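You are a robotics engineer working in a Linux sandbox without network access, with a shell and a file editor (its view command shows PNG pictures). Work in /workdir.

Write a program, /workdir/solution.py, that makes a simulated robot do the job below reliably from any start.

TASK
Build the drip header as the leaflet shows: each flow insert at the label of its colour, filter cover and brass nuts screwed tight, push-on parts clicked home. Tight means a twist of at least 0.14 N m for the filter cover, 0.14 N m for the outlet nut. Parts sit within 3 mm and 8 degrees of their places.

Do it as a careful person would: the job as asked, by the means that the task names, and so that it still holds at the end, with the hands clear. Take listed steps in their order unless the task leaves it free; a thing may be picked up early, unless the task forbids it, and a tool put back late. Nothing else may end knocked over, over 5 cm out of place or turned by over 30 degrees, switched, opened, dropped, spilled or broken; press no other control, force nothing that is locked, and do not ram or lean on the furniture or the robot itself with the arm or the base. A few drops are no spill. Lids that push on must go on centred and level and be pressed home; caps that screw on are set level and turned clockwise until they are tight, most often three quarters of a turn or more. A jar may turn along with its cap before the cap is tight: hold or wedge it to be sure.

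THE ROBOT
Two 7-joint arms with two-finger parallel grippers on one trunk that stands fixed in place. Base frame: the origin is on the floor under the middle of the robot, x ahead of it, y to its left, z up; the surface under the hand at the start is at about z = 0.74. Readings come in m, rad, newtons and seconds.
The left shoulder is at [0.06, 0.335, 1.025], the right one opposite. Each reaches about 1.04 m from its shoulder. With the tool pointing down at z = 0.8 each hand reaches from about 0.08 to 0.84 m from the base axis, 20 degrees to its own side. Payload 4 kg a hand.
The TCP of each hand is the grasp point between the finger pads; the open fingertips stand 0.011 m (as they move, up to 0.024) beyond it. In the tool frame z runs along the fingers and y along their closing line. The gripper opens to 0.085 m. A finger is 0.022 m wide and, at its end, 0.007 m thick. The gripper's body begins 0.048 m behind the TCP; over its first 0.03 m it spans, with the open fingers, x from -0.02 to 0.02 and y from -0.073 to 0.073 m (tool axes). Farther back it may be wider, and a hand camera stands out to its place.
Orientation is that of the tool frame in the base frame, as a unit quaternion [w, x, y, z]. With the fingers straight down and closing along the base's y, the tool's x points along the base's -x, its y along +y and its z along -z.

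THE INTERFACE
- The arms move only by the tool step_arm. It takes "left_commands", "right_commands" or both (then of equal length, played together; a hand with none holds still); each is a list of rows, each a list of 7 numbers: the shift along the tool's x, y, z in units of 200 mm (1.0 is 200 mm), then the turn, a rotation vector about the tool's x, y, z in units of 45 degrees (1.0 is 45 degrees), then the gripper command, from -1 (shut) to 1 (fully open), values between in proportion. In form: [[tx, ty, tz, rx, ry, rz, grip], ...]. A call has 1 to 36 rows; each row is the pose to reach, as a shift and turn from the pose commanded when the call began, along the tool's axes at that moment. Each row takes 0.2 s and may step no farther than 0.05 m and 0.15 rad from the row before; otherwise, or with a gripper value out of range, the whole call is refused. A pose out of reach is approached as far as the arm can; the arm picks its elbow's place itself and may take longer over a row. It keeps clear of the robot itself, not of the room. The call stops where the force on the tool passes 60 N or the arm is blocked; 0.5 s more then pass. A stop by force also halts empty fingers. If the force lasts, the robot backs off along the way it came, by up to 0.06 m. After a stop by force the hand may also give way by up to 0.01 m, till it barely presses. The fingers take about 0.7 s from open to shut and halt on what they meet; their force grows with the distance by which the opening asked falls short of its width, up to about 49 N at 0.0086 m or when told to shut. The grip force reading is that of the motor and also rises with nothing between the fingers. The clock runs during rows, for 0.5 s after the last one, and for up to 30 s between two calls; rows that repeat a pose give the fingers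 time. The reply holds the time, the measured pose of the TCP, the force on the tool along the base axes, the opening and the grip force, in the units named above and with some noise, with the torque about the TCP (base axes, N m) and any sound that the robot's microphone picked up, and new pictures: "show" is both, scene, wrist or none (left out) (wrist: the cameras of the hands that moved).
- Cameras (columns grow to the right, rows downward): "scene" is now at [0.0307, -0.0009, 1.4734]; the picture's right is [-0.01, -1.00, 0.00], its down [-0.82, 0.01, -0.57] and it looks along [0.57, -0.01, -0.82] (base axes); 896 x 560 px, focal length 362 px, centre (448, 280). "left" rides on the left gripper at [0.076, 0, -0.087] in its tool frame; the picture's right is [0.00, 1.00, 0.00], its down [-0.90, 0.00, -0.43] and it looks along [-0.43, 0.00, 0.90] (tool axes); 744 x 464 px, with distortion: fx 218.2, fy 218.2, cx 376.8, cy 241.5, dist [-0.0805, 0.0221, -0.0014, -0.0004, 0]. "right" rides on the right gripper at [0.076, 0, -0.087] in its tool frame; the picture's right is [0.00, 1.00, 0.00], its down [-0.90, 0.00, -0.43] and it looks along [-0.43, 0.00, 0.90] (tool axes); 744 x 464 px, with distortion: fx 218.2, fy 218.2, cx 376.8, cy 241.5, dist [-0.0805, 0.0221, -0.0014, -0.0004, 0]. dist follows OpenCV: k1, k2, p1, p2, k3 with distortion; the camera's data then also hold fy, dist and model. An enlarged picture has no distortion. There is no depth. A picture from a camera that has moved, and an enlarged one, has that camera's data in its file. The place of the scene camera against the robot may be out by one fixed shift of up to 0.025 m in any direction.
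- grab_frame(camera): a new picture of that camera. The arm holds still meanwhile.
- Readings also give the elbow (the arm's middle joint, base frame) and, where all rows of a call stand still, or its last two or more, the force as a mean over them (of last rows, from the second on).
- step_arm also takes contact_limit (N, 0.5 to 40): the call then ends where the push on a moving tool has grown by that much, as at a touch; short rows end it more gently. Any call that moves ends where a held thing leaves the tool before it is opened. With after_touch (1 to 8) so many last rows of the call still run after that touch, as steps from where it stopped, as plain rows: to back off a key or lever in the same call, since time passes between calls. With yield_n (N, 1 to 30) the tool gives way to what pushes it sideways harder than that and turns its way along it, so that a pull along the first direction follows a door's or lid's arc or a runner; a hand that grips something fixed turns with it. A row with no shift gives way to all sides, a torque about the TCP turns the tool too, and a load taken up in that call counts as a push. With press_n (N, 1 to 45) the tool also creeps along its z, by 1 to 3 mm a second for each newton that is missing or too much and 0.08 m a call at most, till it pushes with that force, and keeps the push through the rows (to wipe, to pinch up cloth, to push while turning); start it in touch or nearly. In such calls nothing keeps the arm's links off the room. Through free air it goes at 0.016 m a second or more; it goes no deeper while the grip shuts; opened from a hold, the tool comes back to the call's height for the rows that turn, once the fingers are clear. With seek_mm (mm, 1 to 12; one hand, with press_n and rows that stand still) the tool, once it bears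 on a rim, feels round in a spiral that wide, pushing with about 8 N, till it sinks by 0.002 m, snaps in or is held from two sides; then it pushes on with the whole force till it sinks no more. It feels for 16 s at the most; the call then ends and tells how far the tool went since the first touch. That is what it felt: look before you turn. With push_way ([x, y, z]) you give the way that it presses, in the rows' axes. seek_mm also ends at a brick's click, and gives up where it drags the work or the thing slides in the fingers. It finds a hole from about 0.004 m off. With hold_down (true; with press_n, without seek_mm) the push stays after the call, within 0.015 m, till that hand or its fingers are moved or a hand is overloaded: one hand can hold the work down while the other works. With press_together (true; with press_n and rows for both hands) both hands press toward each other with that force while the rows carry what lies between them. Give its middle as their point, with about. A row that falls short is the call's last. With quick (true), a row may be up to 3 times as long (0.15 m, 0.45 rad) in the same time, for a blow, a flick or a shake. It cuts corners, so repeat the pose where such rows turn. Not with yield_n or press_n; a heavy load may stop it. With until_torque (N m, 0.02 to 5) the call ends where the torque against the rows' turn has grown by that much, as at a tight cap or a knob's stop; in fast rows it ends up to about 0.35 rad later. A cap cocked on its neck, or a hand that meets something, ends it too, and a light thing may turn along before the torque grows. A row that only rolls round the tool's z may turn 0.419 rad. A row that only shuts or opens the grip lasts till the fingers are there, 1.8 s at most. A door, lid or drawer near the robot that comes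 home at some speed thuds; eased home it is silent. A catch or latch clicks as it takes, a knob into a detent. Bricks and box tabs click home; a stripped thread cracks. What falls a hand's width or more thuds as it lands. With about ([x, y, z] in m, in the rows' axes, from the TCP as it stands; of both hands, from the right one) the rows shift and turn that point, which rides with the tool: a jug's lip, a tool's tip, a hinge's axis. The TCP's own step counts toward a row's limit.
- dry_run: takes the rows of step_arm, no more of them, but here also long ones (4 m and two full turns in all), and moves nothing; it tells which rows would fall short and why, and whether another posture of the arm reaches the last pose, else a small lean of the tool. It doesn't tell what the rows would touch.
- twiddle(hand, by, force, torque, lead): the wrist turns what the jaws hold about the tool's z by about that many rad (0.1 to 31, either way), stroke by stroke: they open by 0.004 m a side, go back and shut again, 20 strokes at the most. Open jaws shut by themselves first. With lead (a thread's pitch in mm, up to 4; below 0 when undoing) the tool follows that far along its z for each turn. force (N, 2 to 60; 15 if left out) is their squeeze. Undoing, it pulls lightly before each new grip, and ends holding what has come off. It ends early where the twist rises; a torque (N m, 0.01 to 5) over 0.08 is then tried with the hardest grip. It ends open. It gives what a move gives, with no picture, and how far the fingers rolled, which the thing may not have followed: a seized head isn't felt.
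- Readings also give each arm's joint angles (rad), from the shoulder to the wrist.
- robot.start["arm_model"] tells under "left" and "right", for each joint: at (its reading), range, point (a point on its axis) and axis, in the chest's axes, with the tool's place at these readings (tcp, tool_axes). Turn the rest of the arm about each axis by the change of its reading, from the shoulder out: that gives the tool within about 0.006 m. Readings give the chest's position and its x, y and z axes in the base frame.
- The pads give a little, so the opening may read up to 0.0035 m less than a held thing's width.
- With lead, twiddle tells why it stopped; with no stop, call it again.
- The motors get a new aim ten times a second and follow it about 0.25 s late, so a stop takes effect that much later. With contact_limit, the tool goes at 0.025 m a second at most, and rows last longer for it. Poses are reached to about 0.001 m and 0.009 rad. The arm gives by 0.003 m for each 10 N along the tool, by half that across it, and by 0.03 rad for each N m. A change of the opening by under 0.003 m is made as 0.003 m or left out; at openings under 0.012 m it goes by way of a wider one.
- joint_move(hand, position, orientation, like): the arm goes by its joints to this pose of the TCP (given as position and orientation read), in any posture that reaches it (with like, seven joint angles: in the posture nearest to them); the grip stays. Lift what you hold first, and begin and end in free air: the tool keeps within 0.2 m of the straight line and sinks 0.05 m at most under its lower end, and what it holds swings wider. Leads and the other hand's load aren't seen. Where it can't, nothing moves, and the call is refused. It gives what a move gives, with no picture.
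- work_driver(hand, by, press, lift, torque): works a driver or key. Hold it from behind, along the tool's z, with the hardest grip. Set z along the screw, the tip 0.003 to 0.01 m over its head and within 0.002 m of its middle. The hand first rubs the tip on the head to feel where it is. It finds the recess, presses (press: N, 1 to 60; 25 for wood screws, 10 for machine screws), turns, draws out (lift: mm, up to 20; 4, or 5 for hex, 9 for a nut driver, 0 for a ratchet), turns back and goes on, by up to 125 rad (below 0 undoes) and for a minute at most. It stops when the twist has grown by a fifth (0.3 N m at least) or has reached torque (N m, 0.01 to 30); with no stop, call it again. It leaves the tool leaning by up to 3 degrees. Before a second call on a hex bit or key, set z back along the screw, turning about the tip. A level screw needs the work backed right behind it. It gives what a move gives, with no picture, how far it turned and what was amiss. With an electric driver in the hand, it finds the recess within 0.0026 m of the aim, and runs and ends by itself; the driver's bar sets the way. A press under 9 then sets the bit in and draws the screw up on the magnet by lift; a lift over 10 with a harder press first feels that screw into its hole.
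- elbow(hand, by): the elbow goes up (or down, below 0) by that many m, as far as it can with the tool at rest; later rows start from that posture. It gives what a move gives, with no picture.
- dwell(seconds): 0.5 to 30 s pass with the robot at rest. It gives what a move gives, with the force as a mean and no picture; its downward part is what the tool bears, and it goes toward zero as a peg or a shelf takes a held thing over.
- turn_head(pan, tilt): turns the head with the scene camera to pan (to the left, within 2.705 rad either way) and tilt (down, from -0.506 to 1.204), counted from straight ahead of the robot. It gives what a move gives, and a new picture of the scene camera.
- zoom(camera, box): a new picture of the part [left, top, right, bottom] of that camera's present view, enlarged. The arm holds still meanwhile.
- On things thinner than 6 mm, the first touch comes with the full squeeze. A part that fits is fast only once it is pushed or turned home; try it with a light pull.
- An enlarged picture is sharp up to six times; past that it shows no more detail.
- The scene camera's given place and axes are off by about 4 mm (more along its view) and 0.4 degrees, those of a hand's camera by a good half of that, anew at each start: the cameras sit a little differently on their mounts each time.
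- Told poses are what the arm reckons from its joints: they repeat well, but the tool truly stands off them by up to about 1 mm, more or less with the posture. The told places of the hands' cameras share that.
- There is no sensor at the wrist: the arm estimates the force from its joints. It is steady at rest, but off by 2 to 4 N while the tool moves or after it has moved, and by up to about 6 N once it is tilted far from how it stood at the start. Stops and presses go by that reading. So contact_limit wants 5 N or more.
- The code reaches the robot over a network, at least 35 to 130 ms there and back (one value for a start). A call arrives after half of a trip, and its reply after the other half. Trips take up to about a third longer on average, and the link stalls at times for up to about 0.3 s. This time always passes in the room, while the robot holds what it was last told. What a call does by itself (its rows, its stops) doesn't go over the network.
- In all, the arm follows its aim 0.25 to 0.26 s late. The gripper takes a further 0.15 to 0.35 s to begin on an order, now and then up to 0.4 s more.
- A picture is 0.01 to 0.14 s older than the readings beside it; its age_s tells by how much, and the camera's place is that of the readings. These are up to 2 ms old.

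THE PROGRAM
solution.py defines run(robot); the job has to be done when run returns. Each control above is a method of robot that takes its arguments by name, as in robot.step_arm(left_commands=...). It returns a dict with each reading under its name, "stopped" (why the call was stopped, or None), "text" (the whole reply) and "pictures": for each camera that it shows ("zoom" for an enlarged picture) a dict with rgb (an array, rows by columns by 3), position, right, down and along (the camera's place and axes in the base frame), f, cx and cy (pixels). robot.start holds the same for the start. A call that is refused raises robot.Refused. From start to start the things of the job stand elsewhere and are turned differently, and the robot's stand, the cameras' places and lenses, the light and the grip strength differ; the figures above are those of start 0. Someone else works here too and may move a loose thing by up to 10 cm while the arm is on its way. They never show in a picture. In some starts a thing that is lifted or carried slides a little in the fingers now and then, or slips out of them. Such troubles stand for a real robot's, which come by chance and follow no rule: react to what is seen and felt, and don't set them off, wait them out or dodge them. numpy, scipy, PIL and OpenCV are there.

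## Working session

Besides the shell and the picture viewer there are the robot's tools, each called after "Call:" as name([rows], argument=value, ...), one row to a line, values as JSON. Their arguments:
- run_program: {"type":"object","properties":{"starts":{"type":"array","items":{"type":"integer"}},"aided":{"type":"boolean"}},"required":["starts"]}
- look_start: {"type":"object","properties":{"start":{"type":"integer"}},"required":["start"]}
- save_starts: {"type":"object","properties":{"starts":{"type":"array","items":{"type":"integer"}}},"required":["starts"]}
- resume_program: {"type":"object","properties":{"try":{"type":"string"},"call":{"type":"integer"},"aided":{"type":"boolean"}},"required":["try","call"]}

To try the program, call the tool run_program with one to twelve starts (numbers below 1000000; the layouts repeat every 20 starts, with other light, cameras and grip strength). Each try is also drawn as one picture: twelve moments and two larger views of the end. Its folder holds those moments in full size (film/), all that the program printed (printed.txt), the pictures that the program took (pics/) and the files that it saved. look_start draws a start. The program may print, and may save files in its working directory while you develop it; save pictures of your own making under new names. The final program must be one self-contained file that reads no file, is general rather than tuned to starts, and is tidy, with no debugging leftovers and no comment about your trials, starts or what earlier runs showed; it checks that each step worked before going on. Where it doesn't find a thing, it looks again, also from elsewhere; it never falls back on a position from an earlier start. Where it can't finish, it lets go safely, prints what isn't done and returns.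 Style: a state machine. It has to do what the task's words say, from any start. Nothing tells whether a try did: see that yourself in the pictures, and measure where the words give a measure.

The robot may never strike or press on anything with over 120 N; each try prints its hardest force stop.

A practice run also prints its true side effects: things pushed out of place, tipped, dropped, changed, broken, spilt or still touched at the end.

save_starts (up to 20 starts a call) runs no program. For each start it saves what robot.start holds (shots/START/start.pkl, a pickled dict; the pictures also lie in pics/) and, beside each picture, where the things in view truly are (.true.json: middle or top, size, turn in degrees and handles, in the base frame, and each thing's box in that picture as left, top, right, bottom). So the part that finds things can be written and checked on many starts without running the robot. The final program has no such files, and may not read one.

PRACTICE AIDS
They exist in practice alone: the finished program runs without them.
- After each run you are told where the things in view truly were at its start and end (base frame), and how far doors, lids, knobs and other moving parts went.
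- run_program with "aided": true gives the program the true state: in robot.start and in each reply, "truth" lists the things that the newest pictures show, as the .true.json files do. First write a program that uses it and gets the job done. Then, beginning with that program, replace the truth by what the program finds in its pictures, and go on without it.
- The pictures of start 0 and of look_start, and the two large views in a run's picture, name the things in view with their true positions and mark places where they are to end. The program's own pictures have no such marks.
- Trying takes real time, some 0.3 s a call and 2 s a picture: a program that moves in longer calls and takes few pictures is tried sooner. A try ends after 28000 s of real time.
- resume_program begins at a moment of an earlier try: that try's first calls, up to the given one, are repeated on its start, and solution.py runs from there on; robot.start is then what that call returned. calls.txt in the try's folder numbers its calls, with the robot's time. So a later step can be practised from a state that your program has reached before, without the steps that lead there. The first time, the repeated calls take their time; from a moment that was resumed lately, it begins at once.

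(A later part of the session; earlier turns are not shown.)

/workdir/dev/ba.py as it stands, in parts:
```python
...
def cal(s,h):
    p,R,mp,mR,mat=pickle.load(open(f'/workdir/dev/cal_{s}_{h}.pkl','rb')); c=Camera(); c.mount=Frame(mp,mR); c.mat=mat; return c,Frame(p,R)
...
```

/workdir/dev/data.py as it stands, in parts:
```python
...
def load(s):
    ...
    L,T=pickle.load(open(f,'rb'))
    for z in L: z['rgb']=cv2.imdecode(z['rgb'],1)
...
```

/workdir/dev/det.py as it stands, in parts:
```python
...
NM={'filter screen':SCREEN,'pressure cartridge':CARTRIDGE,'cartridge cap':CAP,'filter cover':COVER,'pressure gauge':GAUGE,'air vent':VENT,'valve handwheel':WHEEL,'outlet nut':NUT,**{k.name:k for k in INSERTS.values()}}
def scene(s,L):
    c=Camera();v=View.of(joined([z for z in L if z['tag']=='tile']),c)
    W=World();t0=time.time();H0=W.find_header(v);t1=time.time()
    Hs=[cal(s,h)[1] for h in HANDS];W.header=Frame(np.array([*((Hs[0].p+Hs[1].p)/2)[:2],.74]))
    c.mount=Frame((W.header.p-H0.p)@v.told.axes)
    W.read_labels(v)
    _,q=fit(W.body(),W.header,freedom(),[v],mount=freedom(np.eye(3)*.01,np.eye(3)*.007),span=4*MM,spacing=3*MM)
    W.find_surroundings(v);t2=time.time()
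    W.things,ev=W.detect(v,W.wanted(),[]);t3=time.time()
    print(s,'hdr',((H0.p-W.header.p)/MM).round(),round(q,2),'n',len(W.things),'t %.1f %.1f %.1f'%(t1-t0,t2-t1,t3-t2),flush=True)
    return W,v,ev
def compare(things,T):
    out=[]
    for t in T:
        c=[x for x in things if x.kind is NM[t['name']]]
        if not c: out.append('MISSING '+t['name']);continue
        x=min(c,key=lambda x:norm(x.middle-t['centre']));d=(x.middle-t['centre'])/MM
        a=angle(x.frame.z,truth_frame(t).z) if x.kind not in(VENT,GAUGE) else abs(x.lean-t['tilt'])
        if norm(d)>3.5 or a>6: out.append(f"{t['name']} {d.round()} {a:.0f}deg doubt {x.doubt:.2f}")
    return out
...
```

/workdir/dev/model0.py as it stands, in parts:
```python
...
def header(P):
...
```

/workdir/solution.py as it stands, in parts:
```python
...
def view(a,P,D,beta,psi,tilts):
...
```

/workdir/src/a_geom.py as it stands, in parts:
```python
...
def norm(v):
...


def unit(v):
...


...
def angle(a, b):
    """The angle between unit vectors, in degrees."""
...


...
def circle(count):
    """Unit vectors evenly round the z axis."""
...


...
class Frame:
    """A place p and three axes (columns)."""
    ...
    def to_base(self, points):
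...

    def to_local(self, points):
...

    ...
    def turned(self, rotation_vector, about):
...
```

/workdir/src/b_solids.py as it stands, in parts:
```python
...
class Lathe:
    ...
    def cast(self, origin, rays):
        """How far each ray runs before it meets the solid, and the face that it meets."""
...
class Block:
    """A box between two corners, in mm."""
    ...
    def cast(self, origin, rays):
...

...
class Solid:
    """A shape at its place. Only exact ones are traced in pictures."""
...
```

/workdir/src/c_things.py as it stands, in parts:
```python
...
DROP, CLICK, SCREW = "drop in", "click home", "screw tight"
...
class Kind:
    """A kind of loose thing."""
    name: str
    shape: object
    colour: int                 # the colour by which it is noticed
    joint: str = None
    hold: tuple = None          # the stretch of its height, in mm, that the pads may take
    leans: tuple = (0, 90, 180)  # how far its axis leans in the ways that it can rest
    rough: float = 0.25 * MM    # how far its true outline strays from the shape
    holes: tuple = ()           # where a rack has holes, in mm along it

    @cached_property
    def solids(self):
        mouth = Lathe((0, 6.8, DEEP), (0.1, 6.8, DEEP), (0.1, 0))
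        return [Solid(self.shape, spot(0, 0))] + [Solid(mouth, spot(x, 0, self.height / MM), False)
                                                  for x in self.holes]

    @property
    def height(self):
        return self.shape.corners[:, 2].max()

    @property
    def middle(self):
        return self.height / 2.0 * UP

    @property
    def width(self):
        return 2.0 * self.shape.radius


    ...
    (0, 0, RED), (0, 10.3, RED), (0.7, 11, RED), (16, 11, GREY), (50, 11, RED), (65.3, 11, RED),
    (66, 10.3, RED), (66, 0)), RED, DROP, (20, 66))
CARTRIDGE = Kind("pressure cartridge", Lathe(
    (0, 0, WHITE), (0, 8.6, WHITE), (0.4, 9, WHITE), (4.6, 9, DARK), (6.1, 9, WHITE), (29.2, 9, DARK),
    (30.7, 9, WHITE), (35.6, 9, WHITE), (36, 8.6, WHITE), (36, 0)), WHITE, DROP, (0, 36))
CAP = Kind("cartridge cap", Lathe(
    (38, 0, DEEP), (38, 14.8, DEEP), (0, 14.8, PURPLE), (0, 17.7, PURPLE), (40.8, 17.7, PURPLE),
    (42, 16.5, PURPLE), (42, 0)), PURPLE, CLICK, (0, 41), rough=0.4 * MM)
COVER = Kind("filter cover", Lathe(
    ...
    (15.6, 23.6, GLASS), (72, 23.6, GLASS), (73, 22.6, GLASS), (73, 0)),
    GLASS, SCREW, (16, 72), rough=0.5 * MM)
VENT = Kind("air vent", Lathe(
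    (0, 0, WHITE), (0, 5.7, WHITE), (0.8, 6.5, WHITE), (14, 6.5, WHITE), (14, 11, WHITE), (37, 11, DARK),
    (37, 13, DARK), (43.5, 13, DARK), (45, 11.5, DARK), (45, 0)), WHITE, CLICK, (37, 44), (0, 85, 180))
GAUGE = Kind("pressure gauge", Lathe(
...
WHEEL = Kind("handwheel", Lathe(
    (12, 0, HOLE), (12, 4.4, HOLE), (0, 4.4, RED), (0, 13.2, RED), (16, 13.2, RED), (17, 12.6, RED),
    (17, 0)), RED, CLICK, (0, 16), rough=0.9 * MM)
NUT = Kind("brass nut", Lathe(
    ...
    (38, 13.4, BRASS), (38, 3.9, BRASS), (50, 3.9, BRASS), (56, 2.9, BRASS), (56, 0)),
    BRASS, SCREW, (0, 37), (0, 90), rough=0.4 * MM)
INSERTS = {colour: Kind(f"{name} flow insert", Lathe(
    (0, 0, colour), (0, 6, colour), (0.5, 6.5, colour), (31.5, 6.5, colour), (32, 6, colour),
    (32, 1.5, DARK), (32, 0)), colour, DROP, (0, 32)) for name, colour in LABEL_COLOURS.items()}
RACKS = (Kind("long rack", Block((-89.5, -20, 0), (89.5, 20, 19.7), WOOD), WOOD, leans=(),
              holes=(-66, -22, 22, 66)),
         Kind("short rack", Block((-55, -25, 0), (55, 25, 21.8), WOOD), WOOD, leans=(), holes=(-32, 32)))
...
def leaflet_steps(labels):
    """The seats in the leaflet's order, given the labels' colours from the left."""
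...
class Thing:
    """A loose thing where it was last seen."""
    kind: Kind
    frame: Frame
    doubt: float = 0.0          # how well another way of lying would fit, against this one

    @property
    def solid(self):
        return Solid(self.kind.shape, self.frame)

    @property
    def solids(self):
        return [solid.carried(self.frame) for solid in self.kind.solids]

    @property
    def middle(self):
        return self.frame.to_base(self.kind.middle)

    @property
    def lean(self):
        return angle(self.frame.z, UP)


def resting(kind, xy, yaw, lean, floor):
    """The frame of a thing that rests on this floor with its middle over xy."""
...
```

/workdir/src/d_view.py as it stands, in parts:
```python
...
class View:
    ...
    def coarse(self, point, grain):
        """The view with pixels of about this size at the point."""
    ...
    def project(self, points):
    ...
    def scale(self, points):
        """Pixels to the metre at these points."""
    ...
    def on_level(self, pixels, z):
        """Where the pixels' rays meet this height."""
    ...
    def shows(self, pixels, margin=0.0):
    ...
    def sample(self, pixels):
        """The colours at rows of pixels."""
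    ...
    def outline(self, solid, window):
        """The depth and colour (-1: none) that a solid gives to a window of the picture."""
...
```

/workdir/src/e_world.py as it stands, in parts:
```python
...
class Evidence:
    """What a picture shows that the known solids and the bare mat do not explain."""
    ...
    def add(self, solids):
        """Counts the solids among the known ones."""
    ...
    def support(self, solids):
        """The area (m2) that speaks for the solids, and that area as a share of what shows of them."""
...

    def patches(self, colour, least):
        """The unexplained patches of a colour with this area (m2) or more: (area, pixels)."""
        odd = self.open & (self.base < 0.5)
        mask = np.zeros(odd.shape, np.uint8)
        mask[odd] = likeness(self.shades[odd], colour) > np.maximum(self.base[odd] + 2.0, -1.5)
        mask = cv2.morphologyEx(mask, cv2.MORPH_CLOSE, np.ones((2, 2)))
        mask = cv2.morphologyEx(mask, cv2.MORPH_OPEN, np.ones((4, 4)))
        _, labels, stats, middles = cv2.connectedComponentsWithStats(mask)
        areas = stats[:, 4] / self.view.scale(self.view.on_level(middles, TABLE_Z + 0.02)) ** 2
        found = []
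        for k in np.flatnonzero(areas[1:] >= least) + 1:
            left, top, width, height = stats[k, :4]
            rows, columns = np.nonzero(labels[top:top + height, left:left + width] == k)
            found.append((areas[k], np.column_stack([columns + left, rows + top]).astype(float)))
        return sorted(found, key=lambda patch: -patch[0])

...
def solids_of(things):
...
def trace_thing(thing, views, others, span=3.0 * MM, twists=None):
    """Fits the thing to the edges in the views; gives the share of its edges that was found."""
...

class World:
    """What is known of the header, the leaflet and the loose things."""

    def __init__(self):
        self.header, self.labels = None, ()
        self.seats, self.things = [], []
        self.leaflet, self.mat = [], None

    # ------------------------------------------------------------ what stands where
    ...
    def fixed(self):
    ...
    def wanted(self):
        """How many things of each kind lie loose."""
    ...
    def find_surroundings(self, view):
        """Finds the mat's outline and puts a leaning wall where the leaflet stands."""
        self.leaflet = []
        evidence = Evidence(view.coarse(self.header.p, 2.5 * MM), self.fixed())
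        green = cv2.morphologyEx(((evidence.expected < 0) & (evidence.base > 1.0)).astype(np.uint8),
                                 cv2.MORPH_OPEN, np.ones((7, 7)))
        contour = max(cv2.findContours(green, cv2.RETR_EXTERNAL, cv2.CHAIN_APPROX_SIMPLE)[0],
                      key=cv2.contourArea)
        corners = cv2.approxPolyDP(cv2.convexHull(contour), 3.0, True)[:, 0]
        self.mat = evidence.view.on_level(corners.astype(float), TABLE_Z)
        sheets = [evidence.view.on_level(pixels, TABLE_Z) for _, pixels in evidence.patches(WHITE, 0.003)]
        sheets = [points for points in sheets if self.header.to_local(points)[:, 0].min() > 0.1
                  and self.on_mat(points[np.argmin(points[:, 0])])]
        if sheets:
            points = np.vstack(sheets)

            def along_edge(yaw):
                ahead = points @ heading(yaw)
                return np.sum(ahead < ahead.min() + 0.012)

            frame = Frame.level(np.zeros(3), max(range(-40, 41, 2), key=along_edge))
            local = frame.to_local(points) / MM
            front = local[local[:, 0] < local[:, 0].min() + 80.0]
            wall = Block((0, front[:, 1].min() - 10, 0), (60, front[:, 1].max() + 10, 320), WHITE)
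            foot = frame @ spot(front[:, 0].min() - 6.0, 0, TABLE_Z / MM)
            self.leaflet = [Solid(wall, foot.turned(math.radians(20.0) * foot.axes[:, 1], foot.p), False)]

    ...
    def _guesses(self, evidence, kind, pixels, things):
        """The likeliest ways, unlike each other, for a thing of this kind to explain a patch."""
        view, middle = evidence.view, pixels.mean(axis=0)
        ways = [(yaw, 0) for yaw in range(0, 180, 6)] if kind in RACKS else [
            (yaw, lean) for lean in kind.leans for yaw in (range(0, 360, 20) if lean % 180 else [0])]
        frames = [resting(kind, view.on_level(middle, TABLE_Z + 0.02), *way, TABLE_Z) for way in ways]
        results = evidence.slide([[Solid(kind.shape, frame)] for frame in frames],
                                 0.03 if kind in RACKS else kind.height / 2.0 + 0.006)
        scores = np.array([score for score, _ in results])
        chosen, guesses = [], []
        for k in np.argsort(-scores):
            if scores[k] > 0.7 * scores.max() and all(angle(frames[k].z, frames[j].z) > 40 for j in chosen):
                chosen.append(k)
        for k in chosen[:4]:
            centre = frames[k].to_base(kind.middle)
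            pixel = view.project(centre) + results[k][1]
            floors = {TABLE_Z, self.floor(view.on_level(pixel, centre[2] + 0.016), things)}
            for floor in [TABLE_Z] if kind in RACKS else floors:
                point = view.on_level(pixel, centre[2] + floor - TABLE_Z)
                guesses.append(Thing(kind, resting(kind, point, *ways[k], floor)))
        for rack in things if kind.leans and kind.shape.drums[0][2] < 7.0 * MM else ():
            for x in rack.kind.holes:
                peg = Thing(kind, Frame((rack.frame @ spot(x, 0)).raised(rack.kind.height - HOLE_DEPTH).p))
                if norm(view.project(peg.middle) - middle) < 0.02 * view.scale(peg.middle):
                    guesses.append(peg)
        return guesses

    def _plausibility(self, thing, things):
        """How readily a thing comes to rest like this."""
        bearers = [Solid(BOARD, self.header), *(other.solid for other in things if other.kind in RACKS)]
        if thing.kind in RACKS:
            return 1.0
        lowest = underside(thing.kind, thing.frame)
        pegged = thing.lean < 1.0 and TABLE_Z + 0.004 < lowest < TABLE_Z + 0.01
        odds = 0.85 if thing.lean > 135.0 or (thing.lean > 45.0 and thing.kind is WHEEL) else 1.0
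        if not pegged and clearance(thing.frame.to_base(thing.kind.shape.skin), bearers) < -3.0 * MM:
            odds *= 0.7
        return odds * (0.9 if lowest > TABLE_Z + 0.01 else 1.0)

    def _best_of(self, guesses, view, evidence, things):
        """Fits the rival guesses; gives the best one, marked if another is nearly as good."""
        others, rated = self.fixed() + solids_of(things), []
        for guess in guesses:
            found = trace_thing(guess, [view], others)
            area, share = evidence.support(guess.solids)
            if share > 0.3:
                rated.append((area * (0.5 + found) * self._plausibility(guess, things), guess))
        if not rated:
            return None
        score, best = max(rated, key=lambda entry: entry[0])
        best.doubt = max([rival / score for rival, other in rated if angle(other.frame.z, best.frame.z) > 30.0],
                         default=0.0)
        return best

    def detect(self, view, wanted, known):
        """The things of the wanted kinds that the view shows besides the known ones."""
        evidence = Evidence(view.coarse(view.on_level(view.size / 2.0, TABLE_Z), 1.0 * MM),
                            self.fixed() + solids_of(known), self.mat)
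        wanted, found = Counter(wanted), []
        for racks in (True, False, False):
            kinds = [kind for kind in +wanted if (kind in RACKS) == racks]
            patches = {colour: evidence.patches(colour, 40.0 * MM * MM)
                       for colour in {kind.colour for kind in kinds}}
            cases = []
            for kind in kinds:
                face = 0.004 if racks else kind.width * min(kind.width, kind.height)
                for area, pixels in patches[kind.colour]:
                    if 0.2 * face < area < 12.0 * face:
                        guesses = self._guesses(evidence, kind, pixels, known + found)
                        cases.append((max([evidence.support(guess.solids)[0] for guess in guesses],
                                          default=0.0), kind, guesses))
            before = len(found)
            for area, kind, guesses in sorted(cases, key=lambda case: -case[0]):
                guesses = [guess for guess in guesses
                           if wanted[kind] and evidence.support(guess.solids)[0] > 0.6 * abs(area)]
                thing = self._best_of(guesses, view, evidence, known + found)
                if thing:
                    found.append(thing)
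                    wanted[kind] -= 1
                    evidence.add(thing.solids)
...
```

View /workdir/dev/s.png

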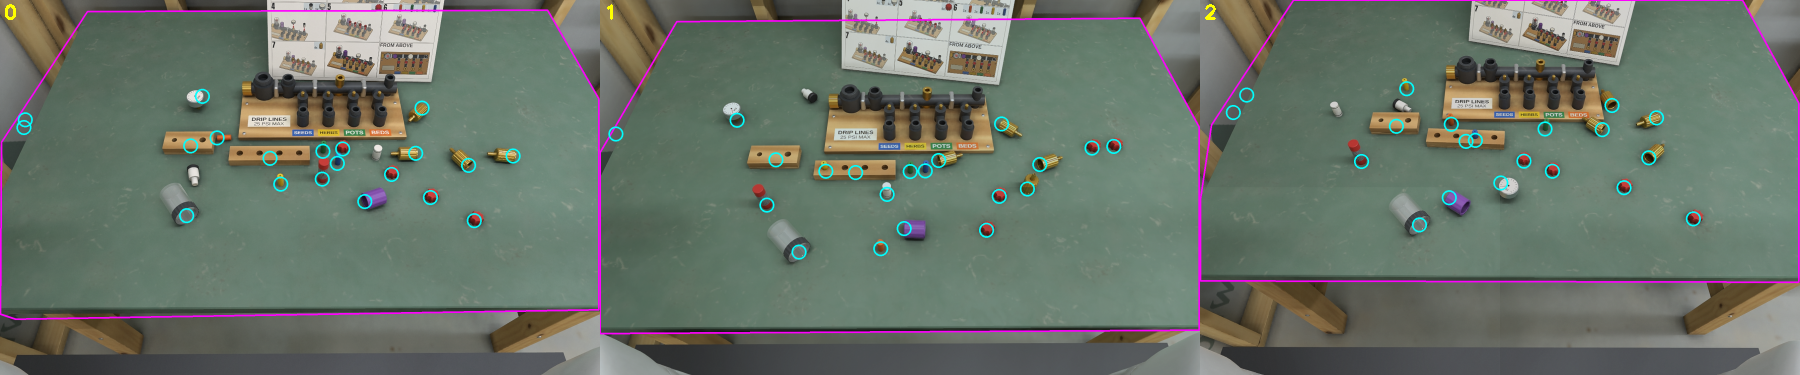

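```bash
cd /workdir; python - <<'EOF'
s=open('/workdir/src/e_world.py').read()
a=s.index("        contour = max(cv2.findContours");b=s.index("        sheets = [evidence")
s=s[:a]+'''        _, labels, stats, _ = cv2.connectedComponentsWithStats(green)
        pixels = np.argwhere(labels == 1 + np.argmax(stats[1:, 4]))[:, ::-1].astype(float)
        points = self.header.to_local(evidence.view.on_level(pixels, TABLE_Z))

        def border(axis, sign):
            strips = np.round(points[:, 1 - axis] / 0.03)
            ends = [np.max(sign * points[strips == strip, axis]) for strip in np.unique(strips)]
            return sign * (np.percentile(ends, 60) - 0.015)

        self.mat = self.header.to_base(np.array([[border(0, x), border(1, y), 0.0]
                                                 for x, y in ((-1, -1), (1, -1), (1, 1), (-1, 1))]))
'''+s[b:]
s=s.replace("        odds = 0.85 if thing.lean > 135.0 or (thing.lean > 45.0 and thing.kind is WHEEL) else 1.0\n","        odds = 1.0 if abs(thing.lean - thing.kind.leans[0]) < 25.0 else 0.86\n")
open('/workdir/src/e_world.py','w').write(s)
s=open('/workdir/src/c_things.py').read()
s=s.replace("leans: tuple = (0, 90, 180)  # how far its axis leans in the ways that it can rest","leans: tuple = (0, 90, 180)  # how far its axis leans in the ways it can rest, the likeliest first")
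s=s.replace("PURPLE, CLICK, (0, 41), rough","PURPLE, CLICK, (0, 41), (90, 0, 180), rough").replace("GLASS, SCREW, (16, 72), rough","GLASS, SCREW, (16, 72), (90, 0, 180), rough").replace("(37, 44), (0, 85, 180)","(37, 44), (85, 0, 180)").replace("(0, 37), (0, 90), rough","(0, 37), (90, 0), rough")
open('/workdir/src/c_things.py','w').write(s)
EOF
cd dev; (python det.py 0 1 2 4 5 7 8 > a.txt 2>&1 &  python det.py 9 12 14 16 17 18 19 > b.txt 2>&1; wait); cat a.txt b.txt | grep -v hdr
cat > det2.py <<'EOF'
from det import *
KN={k.name:k for k in [*NM.values(),*RACKS]}
def world(s):
    w=pickle.load(open(f'/workdir/dev/w{s}.pkl','rb'));W=World();W.header=Frame(w[1]);W.labels=(BLUE,YELLOW,GREEN,ORANGE);W.seats=leaflet_steps(W.labels);W.mat=w[4]
    W.leaflet=[Solid(Block(a/MM,b/MM,WHITE),Frame(p,R),False) for a,b,p,R in w[5]]
    W.things=[Thing(KN[k],Frame(p,R)) for k,p,R in w[0]];return W
def hview(s,W,z,C={}):
    if (s,z['hand']) not in C: C[s,z['hand']]=cal(s,z['hand'])
    c,H=C[s,z['hand']];d=H.p-W.header.p
    return mk({**z,'position':z['position']-d,'tcp':z['tcp']-d},c)
if __name__=='__main__':
  R={}
  for s in map(int,sys.argv[1:]):
    L,T=load(s);W=world(s);t0=time.time();n=0
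    for i,z in enumerate(L):
        if z['tag'] not in NM: continue
        v=hview(s,W,z);n+=1
        inview=[x for x in W.things if x.kind not in RACKS and v.shows(v.project(x.frame.to_base(x.kind.shape.skin)),4).mean()>.9]
        known=[x for x in W.things if x not in inview]
        want=W.wanted()-Counter(x.kind for x in known)
        th,ev=W.detect(v,want,known)
        t=[t for t in T if np.allclose(t['centre'],z['P'])]
        e=compare(th,t);c=[x for x in th if x.kind is NM[z['tag']]]
        if c:
            x=min(c,key=lambda x:norm(x.middle-z['P']));R[s,i]=(x.kind.name,x.frame.p,x.frame.axes,x.doubt,(x.middle-z['P'])/MM,x.lean-t[0]['tilt'])
        if e or len(th)!=len(inview): print(s,i,z['tag'],e,len(th),len(inview),[x.kind.name for x in inview if all(norm(x.middle-y.middle)>.015 for y in th)])
    print(s,'t',round((time.time()-t0)/n,2),flush=True)
  pickle.dump(R,open(f'r{sys.argv[1]}.pkl','wb'))
EOF
(python det2.py 0 1 2 4 5 7 8 > a.txt 2>&1 &  python det2.py 9 12 14 16 17 18 19 > b.txt 2>&1; wait); cat a.txt b.txt
python - <<'EOF'
import pickle,numpy as np
R={**pickle.load(open('r0.pkl','rb')),**pickle.load(open('r9.pkl','rb'))}
for k in sorted({r[0] for r in R.values()}):
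    E=np.array([[*r[4],r[5],r[3]] for r in R.values() if r[0]==k]);print(k,len(E),'mean',E.mean(0).round(1),'sd',E.std(0).round(1)[:4],'doubts',np.sort(E[:,4])[-6:].round(2))
EOF
```

```text
    ['orange flow insert [-0.  0. -0.] 180deg doubt 0.99']
    []
    []
    []
    ['cartridge cap [-1. -2.  1.] 176deg doubt 0.93']
    ['orange flow insert [-0.  1. -0.] 180deg doubt 0.99', 'cartridge cap [0. 0. 1.] 180deg doubt 0.99']
    []
    []
    ['cartridge cap [-2. -2.  1.] 176deg doubt 0.88']
    []
    []
    []
    ['blue flow insert [0. 1. 0.] 177deg doubt 0.93']
    []
0 t 0.15
1 26 filter screen ['MISSING filter screen'] 3 4 ['filter screen', 'handwheel']
1 29 valve handwheel ['valve handwheel [88. 55.  1.] 0deg doubt 0.96'] 1 2 ['filter screen', 'handwheel']
1 t 0.14
2 t 0.15
4 11 orange flow insert ['orange flow insert [-0. -0.  0.] 176deg doubt 0.92'] 1 1 []
4 23 filter screen ['MISSING filter screen'] 5 6 ['filter screen', 'handwheel']
4 27 green flow insert [] 3 4 ['filter screen', 'handwheel']
4 34 outlet nut [] 1 2 ['brass nut']
4 t 0.18
5 t 0.1
7 28 cartridge cap ['cartridge cap [1. 0. 0.] 177deg doubt 0.89'] 2 2 []
7 t 0.11
8 t 0.13
9 t 0.16
12 15 orange flow insert [] 1 2 ['blue flow insert']
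12 t 0.11
14 27 filter screen ['MISSING filter screen'] 1 2 ['filter screen', 'handwheel']
14 t 0.13
16 28 cartridge cap [] 4 5 ['blue flow insert']
16 34 outlet nut [] 2 3 ['handwheel']
16 t 0.16
17 16 cartridge cap ['cartridge cap [1. 1. 2.] 179deg doubt 0.95'] 1 1 []
17 19 valve handwheel [] 1 2 ['yellow flow insert']
17 t 0.13
18 13 green flow insert [] 3 4 ['filter screen', 'handwheel']
18 t 0.13
19 28 cartridge cap ['cartridge cap [-0.  1.  1.] 178deg doubt 0.99'] 2 2 []
19 30 valve handwheel [] 1 2 ['handwheel']
19 t 0.11
air vent 14 mean [ 0.2 -0.   0.  -0.1  0. ] sd [0.6 0.7 0.5 0.6] doubts [0.   0.   0.   0.   0.28 0.3 ]
blue flow insert 14 mean [ 0.2 -0.2 -0.1  0.2  0.8] sd [0.5 0.6 0.2 0.6] doubts [0.8  0.83 0.83 0.83 0.93 0.95]
brass nut 28 mean [ 0.   0.1  0.2 -0.5  0.6] sd [0.7 0.8 0.5 1.4] doubts [0.65 0.66 0.66 0.7  0.74 0.76]
cartridge cap 14 mean [ 0.  -0.1  0.8  0.3  0.9] sd [0.6 0.6 0.6 0.9] doubts [0.97 0.97 0.98 0.98 0.99 1.  ]
filter cover 14 mean [ 0.2 -0.3  1.5  1.5  0. ] sd [0.9 0.7 0.8 0.5] doubts [0.   0.   0.   0.   0.25 0.26]
filter screen 11 mean [ 0.1 -0.  -0.3  0.   0.9] sd [0.5 0.6 0.1 0. ] doubts [0.86 0.86 0.86 0.86 0.86 0.86]
green flow insert 14 mean [ 0.1 -0.1 -0.1  0.   0.8] sd [0.7 0.6 0.1 0. ] doubts [0.85 0.85 0.85 0.86 0.86 0.9 ]
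handwheel 55 mean [2.1 1.  0.5 0.  0.7] sd [11.7  7.4  0.   0. ] doubts [0.78 0.79 0.79 0.8  0.81 0.96]
orange flow insert 14 mean [ 0.1 -0.1 -0.1  0.3  0.8] sd [0.5 0.6 0.1 1. ] doubts [0.85 0.86 0.86 0.86 0.9  0.92]
pressure cartridge 14 mean [ 0.2 -0.1 -0.   0.   0.9] sd [0.6 0.5 0.  0. ] doubts [0.86 0.86 0.87 0.87 0.89 0.9 ]
pressure gauge 14 mean [ 0.1 -0.2  0.3  0.1  0.8] sd [0.7 0.6 0.3 0.4] doubts [0.77 0.78 0.81 0.83 0.91 0.95]
yellow flow insert 14 mean [ 0.2 -0.  -0.1  0.   0.8] sd [0.5 0.5 0.1 0. ] doubts [0.86 0.86 0.86 0.87 0.88 0.88]
```

```bash
cd /workdir; python - <<'EOF'
s=open('/workdir/src/e_world.py').read()
a=s.index("    def _best_of(self")
s=s[:a]+'''    def _best_of(self, guesses, view, evidence, things):
        """Fits rival guesses of one kind to the view; gives the best with its score."""
        others, rated = self.fixed() + solids_of(things), []
        for guess in guesses:
            found = trace_thing(guess, [view], others)
            area, share = evidence.support(guess.solids)
            if share > 0.3:
                rated.append((area * (0.4 + found) * self._plausibility(guess, things), guess))
        if not rated:
            return 0.0, None
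        score, best = max(rated, key=lambda entry: entry[0])
        best.sure = all(rival < 0.9 * score or angle(other.frame.z, best.frame.z) < 30.0
                        or (best.kind.even and angle(other.frame.z, best.frame.z) > 150.0)
                        for rival, other in rated)
        if best.kind.mark and not tell_ends(best, view, others):
            best.sure = False
        return score, best

    def _cases(self, view, evidence, kinds, things, earlier):
        """For each patch and kind of its colour: the best thing that explains it, with its score."""
        cases = []
        for colour in sorted({kind.colour for kind in kinds}):
            for area, pixels in evidence.patches(colour, 40.0 * MM * MM):
                rivals = []
                for kind in kinds:
                    face = 0.004 if kind in RACKS else kind.width * min(kind.width, kind.height)
                    if kind.colour == colour and 0.2 * face < area < 12.0 * face:
                        guesses = self._guesses(evidence, kind, pixels, things) + [
                            replace(thing) for thing in earlier if thing.kind is kind and
                            norm(pixels - evidence.view.project(thing.middle)).min() < 30.0]
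                        rivals += [(evidence.support(guess.solids)[0], guess) for guess in guesses]
                most = max([area for area, _ in rivals], default=0.0)
                for kind in kinds:
                    guesses = [guess for area, guess in rivals if guess.kind is kind and area > 0.5 * abs(most)]
                    cases.append(self._best_of(guesses, view, evidence, things))
        return sorted([case for case in cases if case[1]], key=lambda case: -case[0])

    def update(self, view, afresh=False):
        """Brings the things that the view shows up to date; gives the evidence that is left."""
        def shown(thing):
            skin = thing.frame.to_base(thing.kind.shape.skin)
            return view.shows(view.project(skin), 4.0).mean() > 0.9

        earlier = [thing for thing in self.things if afresh or (thing.kind not in RACKS and shown(thing))]
        things = [thing for thing in self.things if thing not in earlier]
        evidence = Evidence(view.coarse(view.on_level(view.size / 2.0, TABLE_Z), 1.0 * MM),
                            self.fixed() + solids_of(things), self.mat)

        def missing():
            return self.wanted() - Counter(thing.kind for thing in things)

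        for racks in (True, False, False):
            kinds, count = [kind for kind in missing() if (kind in RACKS) == racks], len(things)
            for _, thing in self._cases(view, evidence, kinds, things, earlier):
                if missing()[thing.kind] and evidence.support(thing.solids)[1] > 0.3:
                    things.append(thing)
                    evidence.add(thing.solids)
            if not racks and len(things) == count:
                break
        for thing in earlier:
            if missing()[thing.kind] and evidence.hides(thing.solid) and not any(
                    norm(other.middle - thing.middle) < 0.012 for other in things):
                things.append(replace(thing, sure=False))
        self.things = things
        return evidence
'''
s=s.replace('''class World:''','''def tell_ends(thing, view, others):
    """Turns the thing end for end if its dark mark says so; tells whether an end showed clearly."""
    kind, toward = thing.kind, unit(view.eye.p - thing.middle)
    marked_top, inner, outer = kind.mark
    top_shows = toward @ thing.frame.z > 0.0
    rings = thing.frame.to_base(MM * np.array([inner, outer])[:, None, None] * circle(24)
                                + kind.height * top_shows * UP)
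    runs = rings.reshape(-1, 3) - view.eye.p
    hidden = cast([*others, *view.hand], view.eye.p, unit(runs))[0] < norm(runs) - 2.0 * MM
    if abs(toward @ thing.frame.z) < 0.3 or hidden.mean() > 0.3:
        return False
    middle, rim = np.median(view.sample(view.project(rings)).max(axis=-1), axis=1)
    if (middle < 0.76 * rim) != (top_shows == marked_top):
        thing.frame = thing.frame.turned(np.pi * thing.frame.axes[:, 0], thing.middle)
    return not 0.68 * rim < middle < 0.84 * rim


class World:''')
s=s.replace('''    def patches(self''','''    def hides(self, solid):
        """Whether known solids or the hand hide most of this solid."""
        window = self.view.window(solid.corners)
        if not self.depth[window].size:
            return True
        depth, colours = self.view.outline(solid, window)
        return np.sum((depth < self.depth[window]) & self.open[window]) < 0.5 * np.sum(colours >= 0)

    def strange(self, point, radius):
        """The unexplained area (m2) round a point on the mat."""
        window = self.view.window(point + radius * circle(8))
        if not self.depth[window].size:
            return 0.0
        odd = (self.base[window] < -1.0) & self.open[window] & (self.expected[window] < 0)
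        odd = cv2.morphologyEx(odd.astype(np.uint8), cv2.MORPH_OPEN, np.ones((7, 7)))
        return odd.sum() / self.view.scale(point) ** 2

    def patches(self''')
s=s.replace('''        frames = [resting(kind, view.on_level(middle, TABLE_Z + 0.02), *way, TABLE_Z) for way in ways]
''','''        heights = [resting(kind, UP, *way, TABLE_Z).to_base(kind.middle)[2] for way in ways]
        frames = [resting(kind, view.on_level(middle, height), *way, TABLE_Z)
                  for way, height in zip(ways, heights)]
''')
open('/workdir/src/e_world.py','w').write(s)
s=open('/workdir/src/c_things.py').read()
s=s.replace("    doubt: float = 0.0          # how well another way of lying would fit, against this one\n","    sure: bool = True           # no other way of lying would have looked the same\n")
s=s.replace('''    holes: tuple = () ''','''    even: bool = False          # its outline is the same end for end
    mark: tuple = None          # a dark middle on one end: is it the top, radii in and beside it (mm)
    holes: tuple = () ''')
s=s.replace("RED, DROP, (20, 66))","RED, DROP, (20, 66), (0, 90), even=True)").replace("WHITE, DROP, (0, 36))","\n    WHITE, DROP, (0, 36), (0, 90), even=True)").replace("(36, 0)), \n","(36, 0)),\n")
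s=s.replace("(0, 41), (90, 0, 180), rough=0.4 * MM)","(0, 41), (90, 0, 180), rough=0.4 * MM, even=True,\n    mark=(False, 8.0, 16.2))").replace("RED, CLICK, (0, 16), rough=0.9 * MM)","RED, CLICK, (0, 16), rough=0.9 * MM, even=True, mark=(False, 2.0, 8.0))")
s=s.replace("colour, DROP, (0, 32)) for name","colour, DROP, (0, 32), even=True, mark=(True, 0.5, 4.0))\n    for name")
open('/workdir/src/c_things.py','w').write(s)
s=open('/workdir/dev/det.py').read()
s=s.replace("W.things,ev=W.detect(v,W.wanted(),[])","ev=W.update(v,True)").replace("doubt {x.doubt:.2f}","sure {x.sure}").replace("        if norm(d)>3.5","        if x.kind.even and not x.kind.mark: a=min(a,180-a)\n        if norm(d)>3.5")
open('/workdir/dev/det.py','w').write(s)
s=open('/workdir/dev/det2.py').read()
a=s.index("        inview=[");b=s.index("        t=[t for t in T")
s=s[:a]+"        inview=W.things;ev=W.update(v);th=W.things;W.things=inview;st=ev.strange(z['P']*[1,1,0]+.74*UP,.06)/MM/MM\n"+s[b:]
s=s.replace("x.doubt","1-x.sure").replace("if e or len(th)!=len(inview): print(s,i,z['tag'],e,","if e or len(th)!=len(inview) or st>40: print(s,i,z['tag'],e,round(st),")
open('/workdir/dev/det2.py','w').write(s)
EOF
cd dev; (python det.py 0 1 2 4 5 7 8 > a.txt 2>&1 &  python det.py 9 12 14 16 17 18 19 > b.txt 2>&1; wait); cat a.txt b.txt | grep -v '\[\]' | cut -c1-200
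(python det2.py 0 1 2 4 5 7 8 > a.txt 2>&1 &  python det2.py 9 12 14 16 17 18 19 > b.txt 2>&1; wait); cat a.txt b.txt
python - <<'EOF'
import pickle,numpy as np
R={**pickle.load(open('r0.pkl','rb')),**pickle.load(open('r9.pkl','rb'))}
for k in sorted({r[0] for r in R.values()}):
    E=np.array([[*r[4],r[5],r[3]] for r in R.values() if r[0]==k]);print(k,len(E),'mean',E.mean(0).round(1),'sd',E.std(0).round(1)[:4],'unsure',E[:,4].sum())
EOF
```

```text
0 hdr [-11.  -4.   5.] 0.89 n 20 t 0.6 0.4 7.1
1 hdr [-11.   4.   7.] 0.9 n 20 t 0.5 0.4 7.3
2 hdr [-4.  8.  5.] 0.9 n 20 t 0.5 0.2 8.3
4 hdr [-6. 18.  3.] 0.85 n 20 t 0.7 0.3 7.3
5 hdr [ 8.  8. 12.] 0.89 n 20 t 0.7 0.4 6.9
    ['cartridge cap [-1. -2.  1.] 176deg sure False']
7 hdr [13. -1. -6.] 0.89 n 20 t 0.5 0.3 6.7
    ['cartridge cap [0. 0. 1.] 180deg sure False']
8 hdr [-7.  2.  1.] 0.83 n 20 t 0.6 0.2 6.4
9 hdr [-9. -1.  7.] 0.89 n 20 t 0.5 0.2 7.5
12 hdr [ 5. 16. -1.] 0.89 n 20 t 0.9 0.2 7.5
    ['cartridge cap [-2. -2.  1.] 177deg sure True']
14 hdr [13. 12.  7.] 0.89 n 20 t 0.6 0.2 7.4
16 hdr [-10.   8.   1.] 0.88 n 20 t 0.7 0.2 7.4
17 hdr [-7. -4. -4.] 0.87 n 20 t 0.7 0.2 5.8
18 hdr [ -8. -12.  -1.] 0.88 n 20 t 0.5 0.2 6.4
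    ['cartridge cap [-1. -1.  1.] 177deg sure True']
19 hdr [ 2. -8. 10.] 0.9 n 20 t 0.4 0.3 6.3
0 t 0.19
1 15 cartridge cap ['cartridge cap [0. 0. 0.] 179deg sure True'] 0 20 20 []
1 26 filter screen ['MISSING filter screen'] 0 19 20 ['filter screen', 'handwheel']
1 t 0.18
2 t 0.2
4 11 orange flow insert ['orange flow insert [-0. -0.  0.] 176deg sure True'] 0 20 20 []
4 27 green flow insert [] 521 19 20 ['filter screen', 'handwheel']
4 t 0.27
5 t 0.15
7 28 cartridge cap ['cartridge cap [1. 0. 0.] 177deg sure False'] 0 20 20 []
7 t 0.18
8 t 0.19
9 t 0.2
12 15 orange flow insert [] 0 19 20 ['blue flow insert']
12 t 0.12
14 27 filter screen ['MISSING filter screen'] 0 19 20 ['filter screen', 'handwheel']
14 t 0.16
16 t 0.21
17 t 0.17
18 t 0.19
19 t 0.17
air vent 14 mean [ 0.1 -0.  -0.1  0.   0. ] sd [0.6 0.6 0.5 0.6] unsure 0.0
blue flow insert 14 mean [ 0.2 -0.2 -0.1 -0.1  0. ] sd [0.6 0.6 0.1 0.3] unsure 0.0
brass nut 28 mean [ 0.   0.1  0.2 -0.4  0. ] sd [0.7 0.8 0.5 1.4] unsure 0.0
cartridge cap 14 mean [ 0.1 -0.1  0.8  0.4  0.7] sd [0.6 0.6 0.6 0.8] unsure 10.0
filter cover 14 mean [ 0.1 -0.3  1.5  1.6  0. ] sd [0.8 0.8 0.8 0.5] unsure 0.0
filter screen 12 mean [ 0.1 -0.1 -0.3  0.   0. ] sd [0.5 0.6 0.1 0. ] unsure 0.0
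green flow insert 14 mean [ 0.1 -0.1 -0.1  0.   0. ] sd [0.7 0.6 0.1 0. ] unsure 0.0
handwheel 55 mean [ 0.5 -0.   0.5  0.   0. ] sd [1.  1.2 0.  0. ] unsure 0.0
orange flow insert 14 mean [ 0.1 -0.1 -0.1  0.3  0. ] sd [0.5 0.6 0.1 1. ] unsure 0.0
pressure cartridge 14 mean [ 0.2 -0.1 -0.1  0.   0. ] sd [0.6 0.5 0.1 0. ] unsure 0.0
pressure gauge 14 mean [ 0.1 -0.1  0.3  0.1  0.1] sd [0.7 0.6 0.3 0.4] unsure 2.0
yellow flow insert 14 mean [ 0.2 -0.  -0.1  0.   0. ] sd [0.5 0.5 0.1 0. ] unsure 0.0
```

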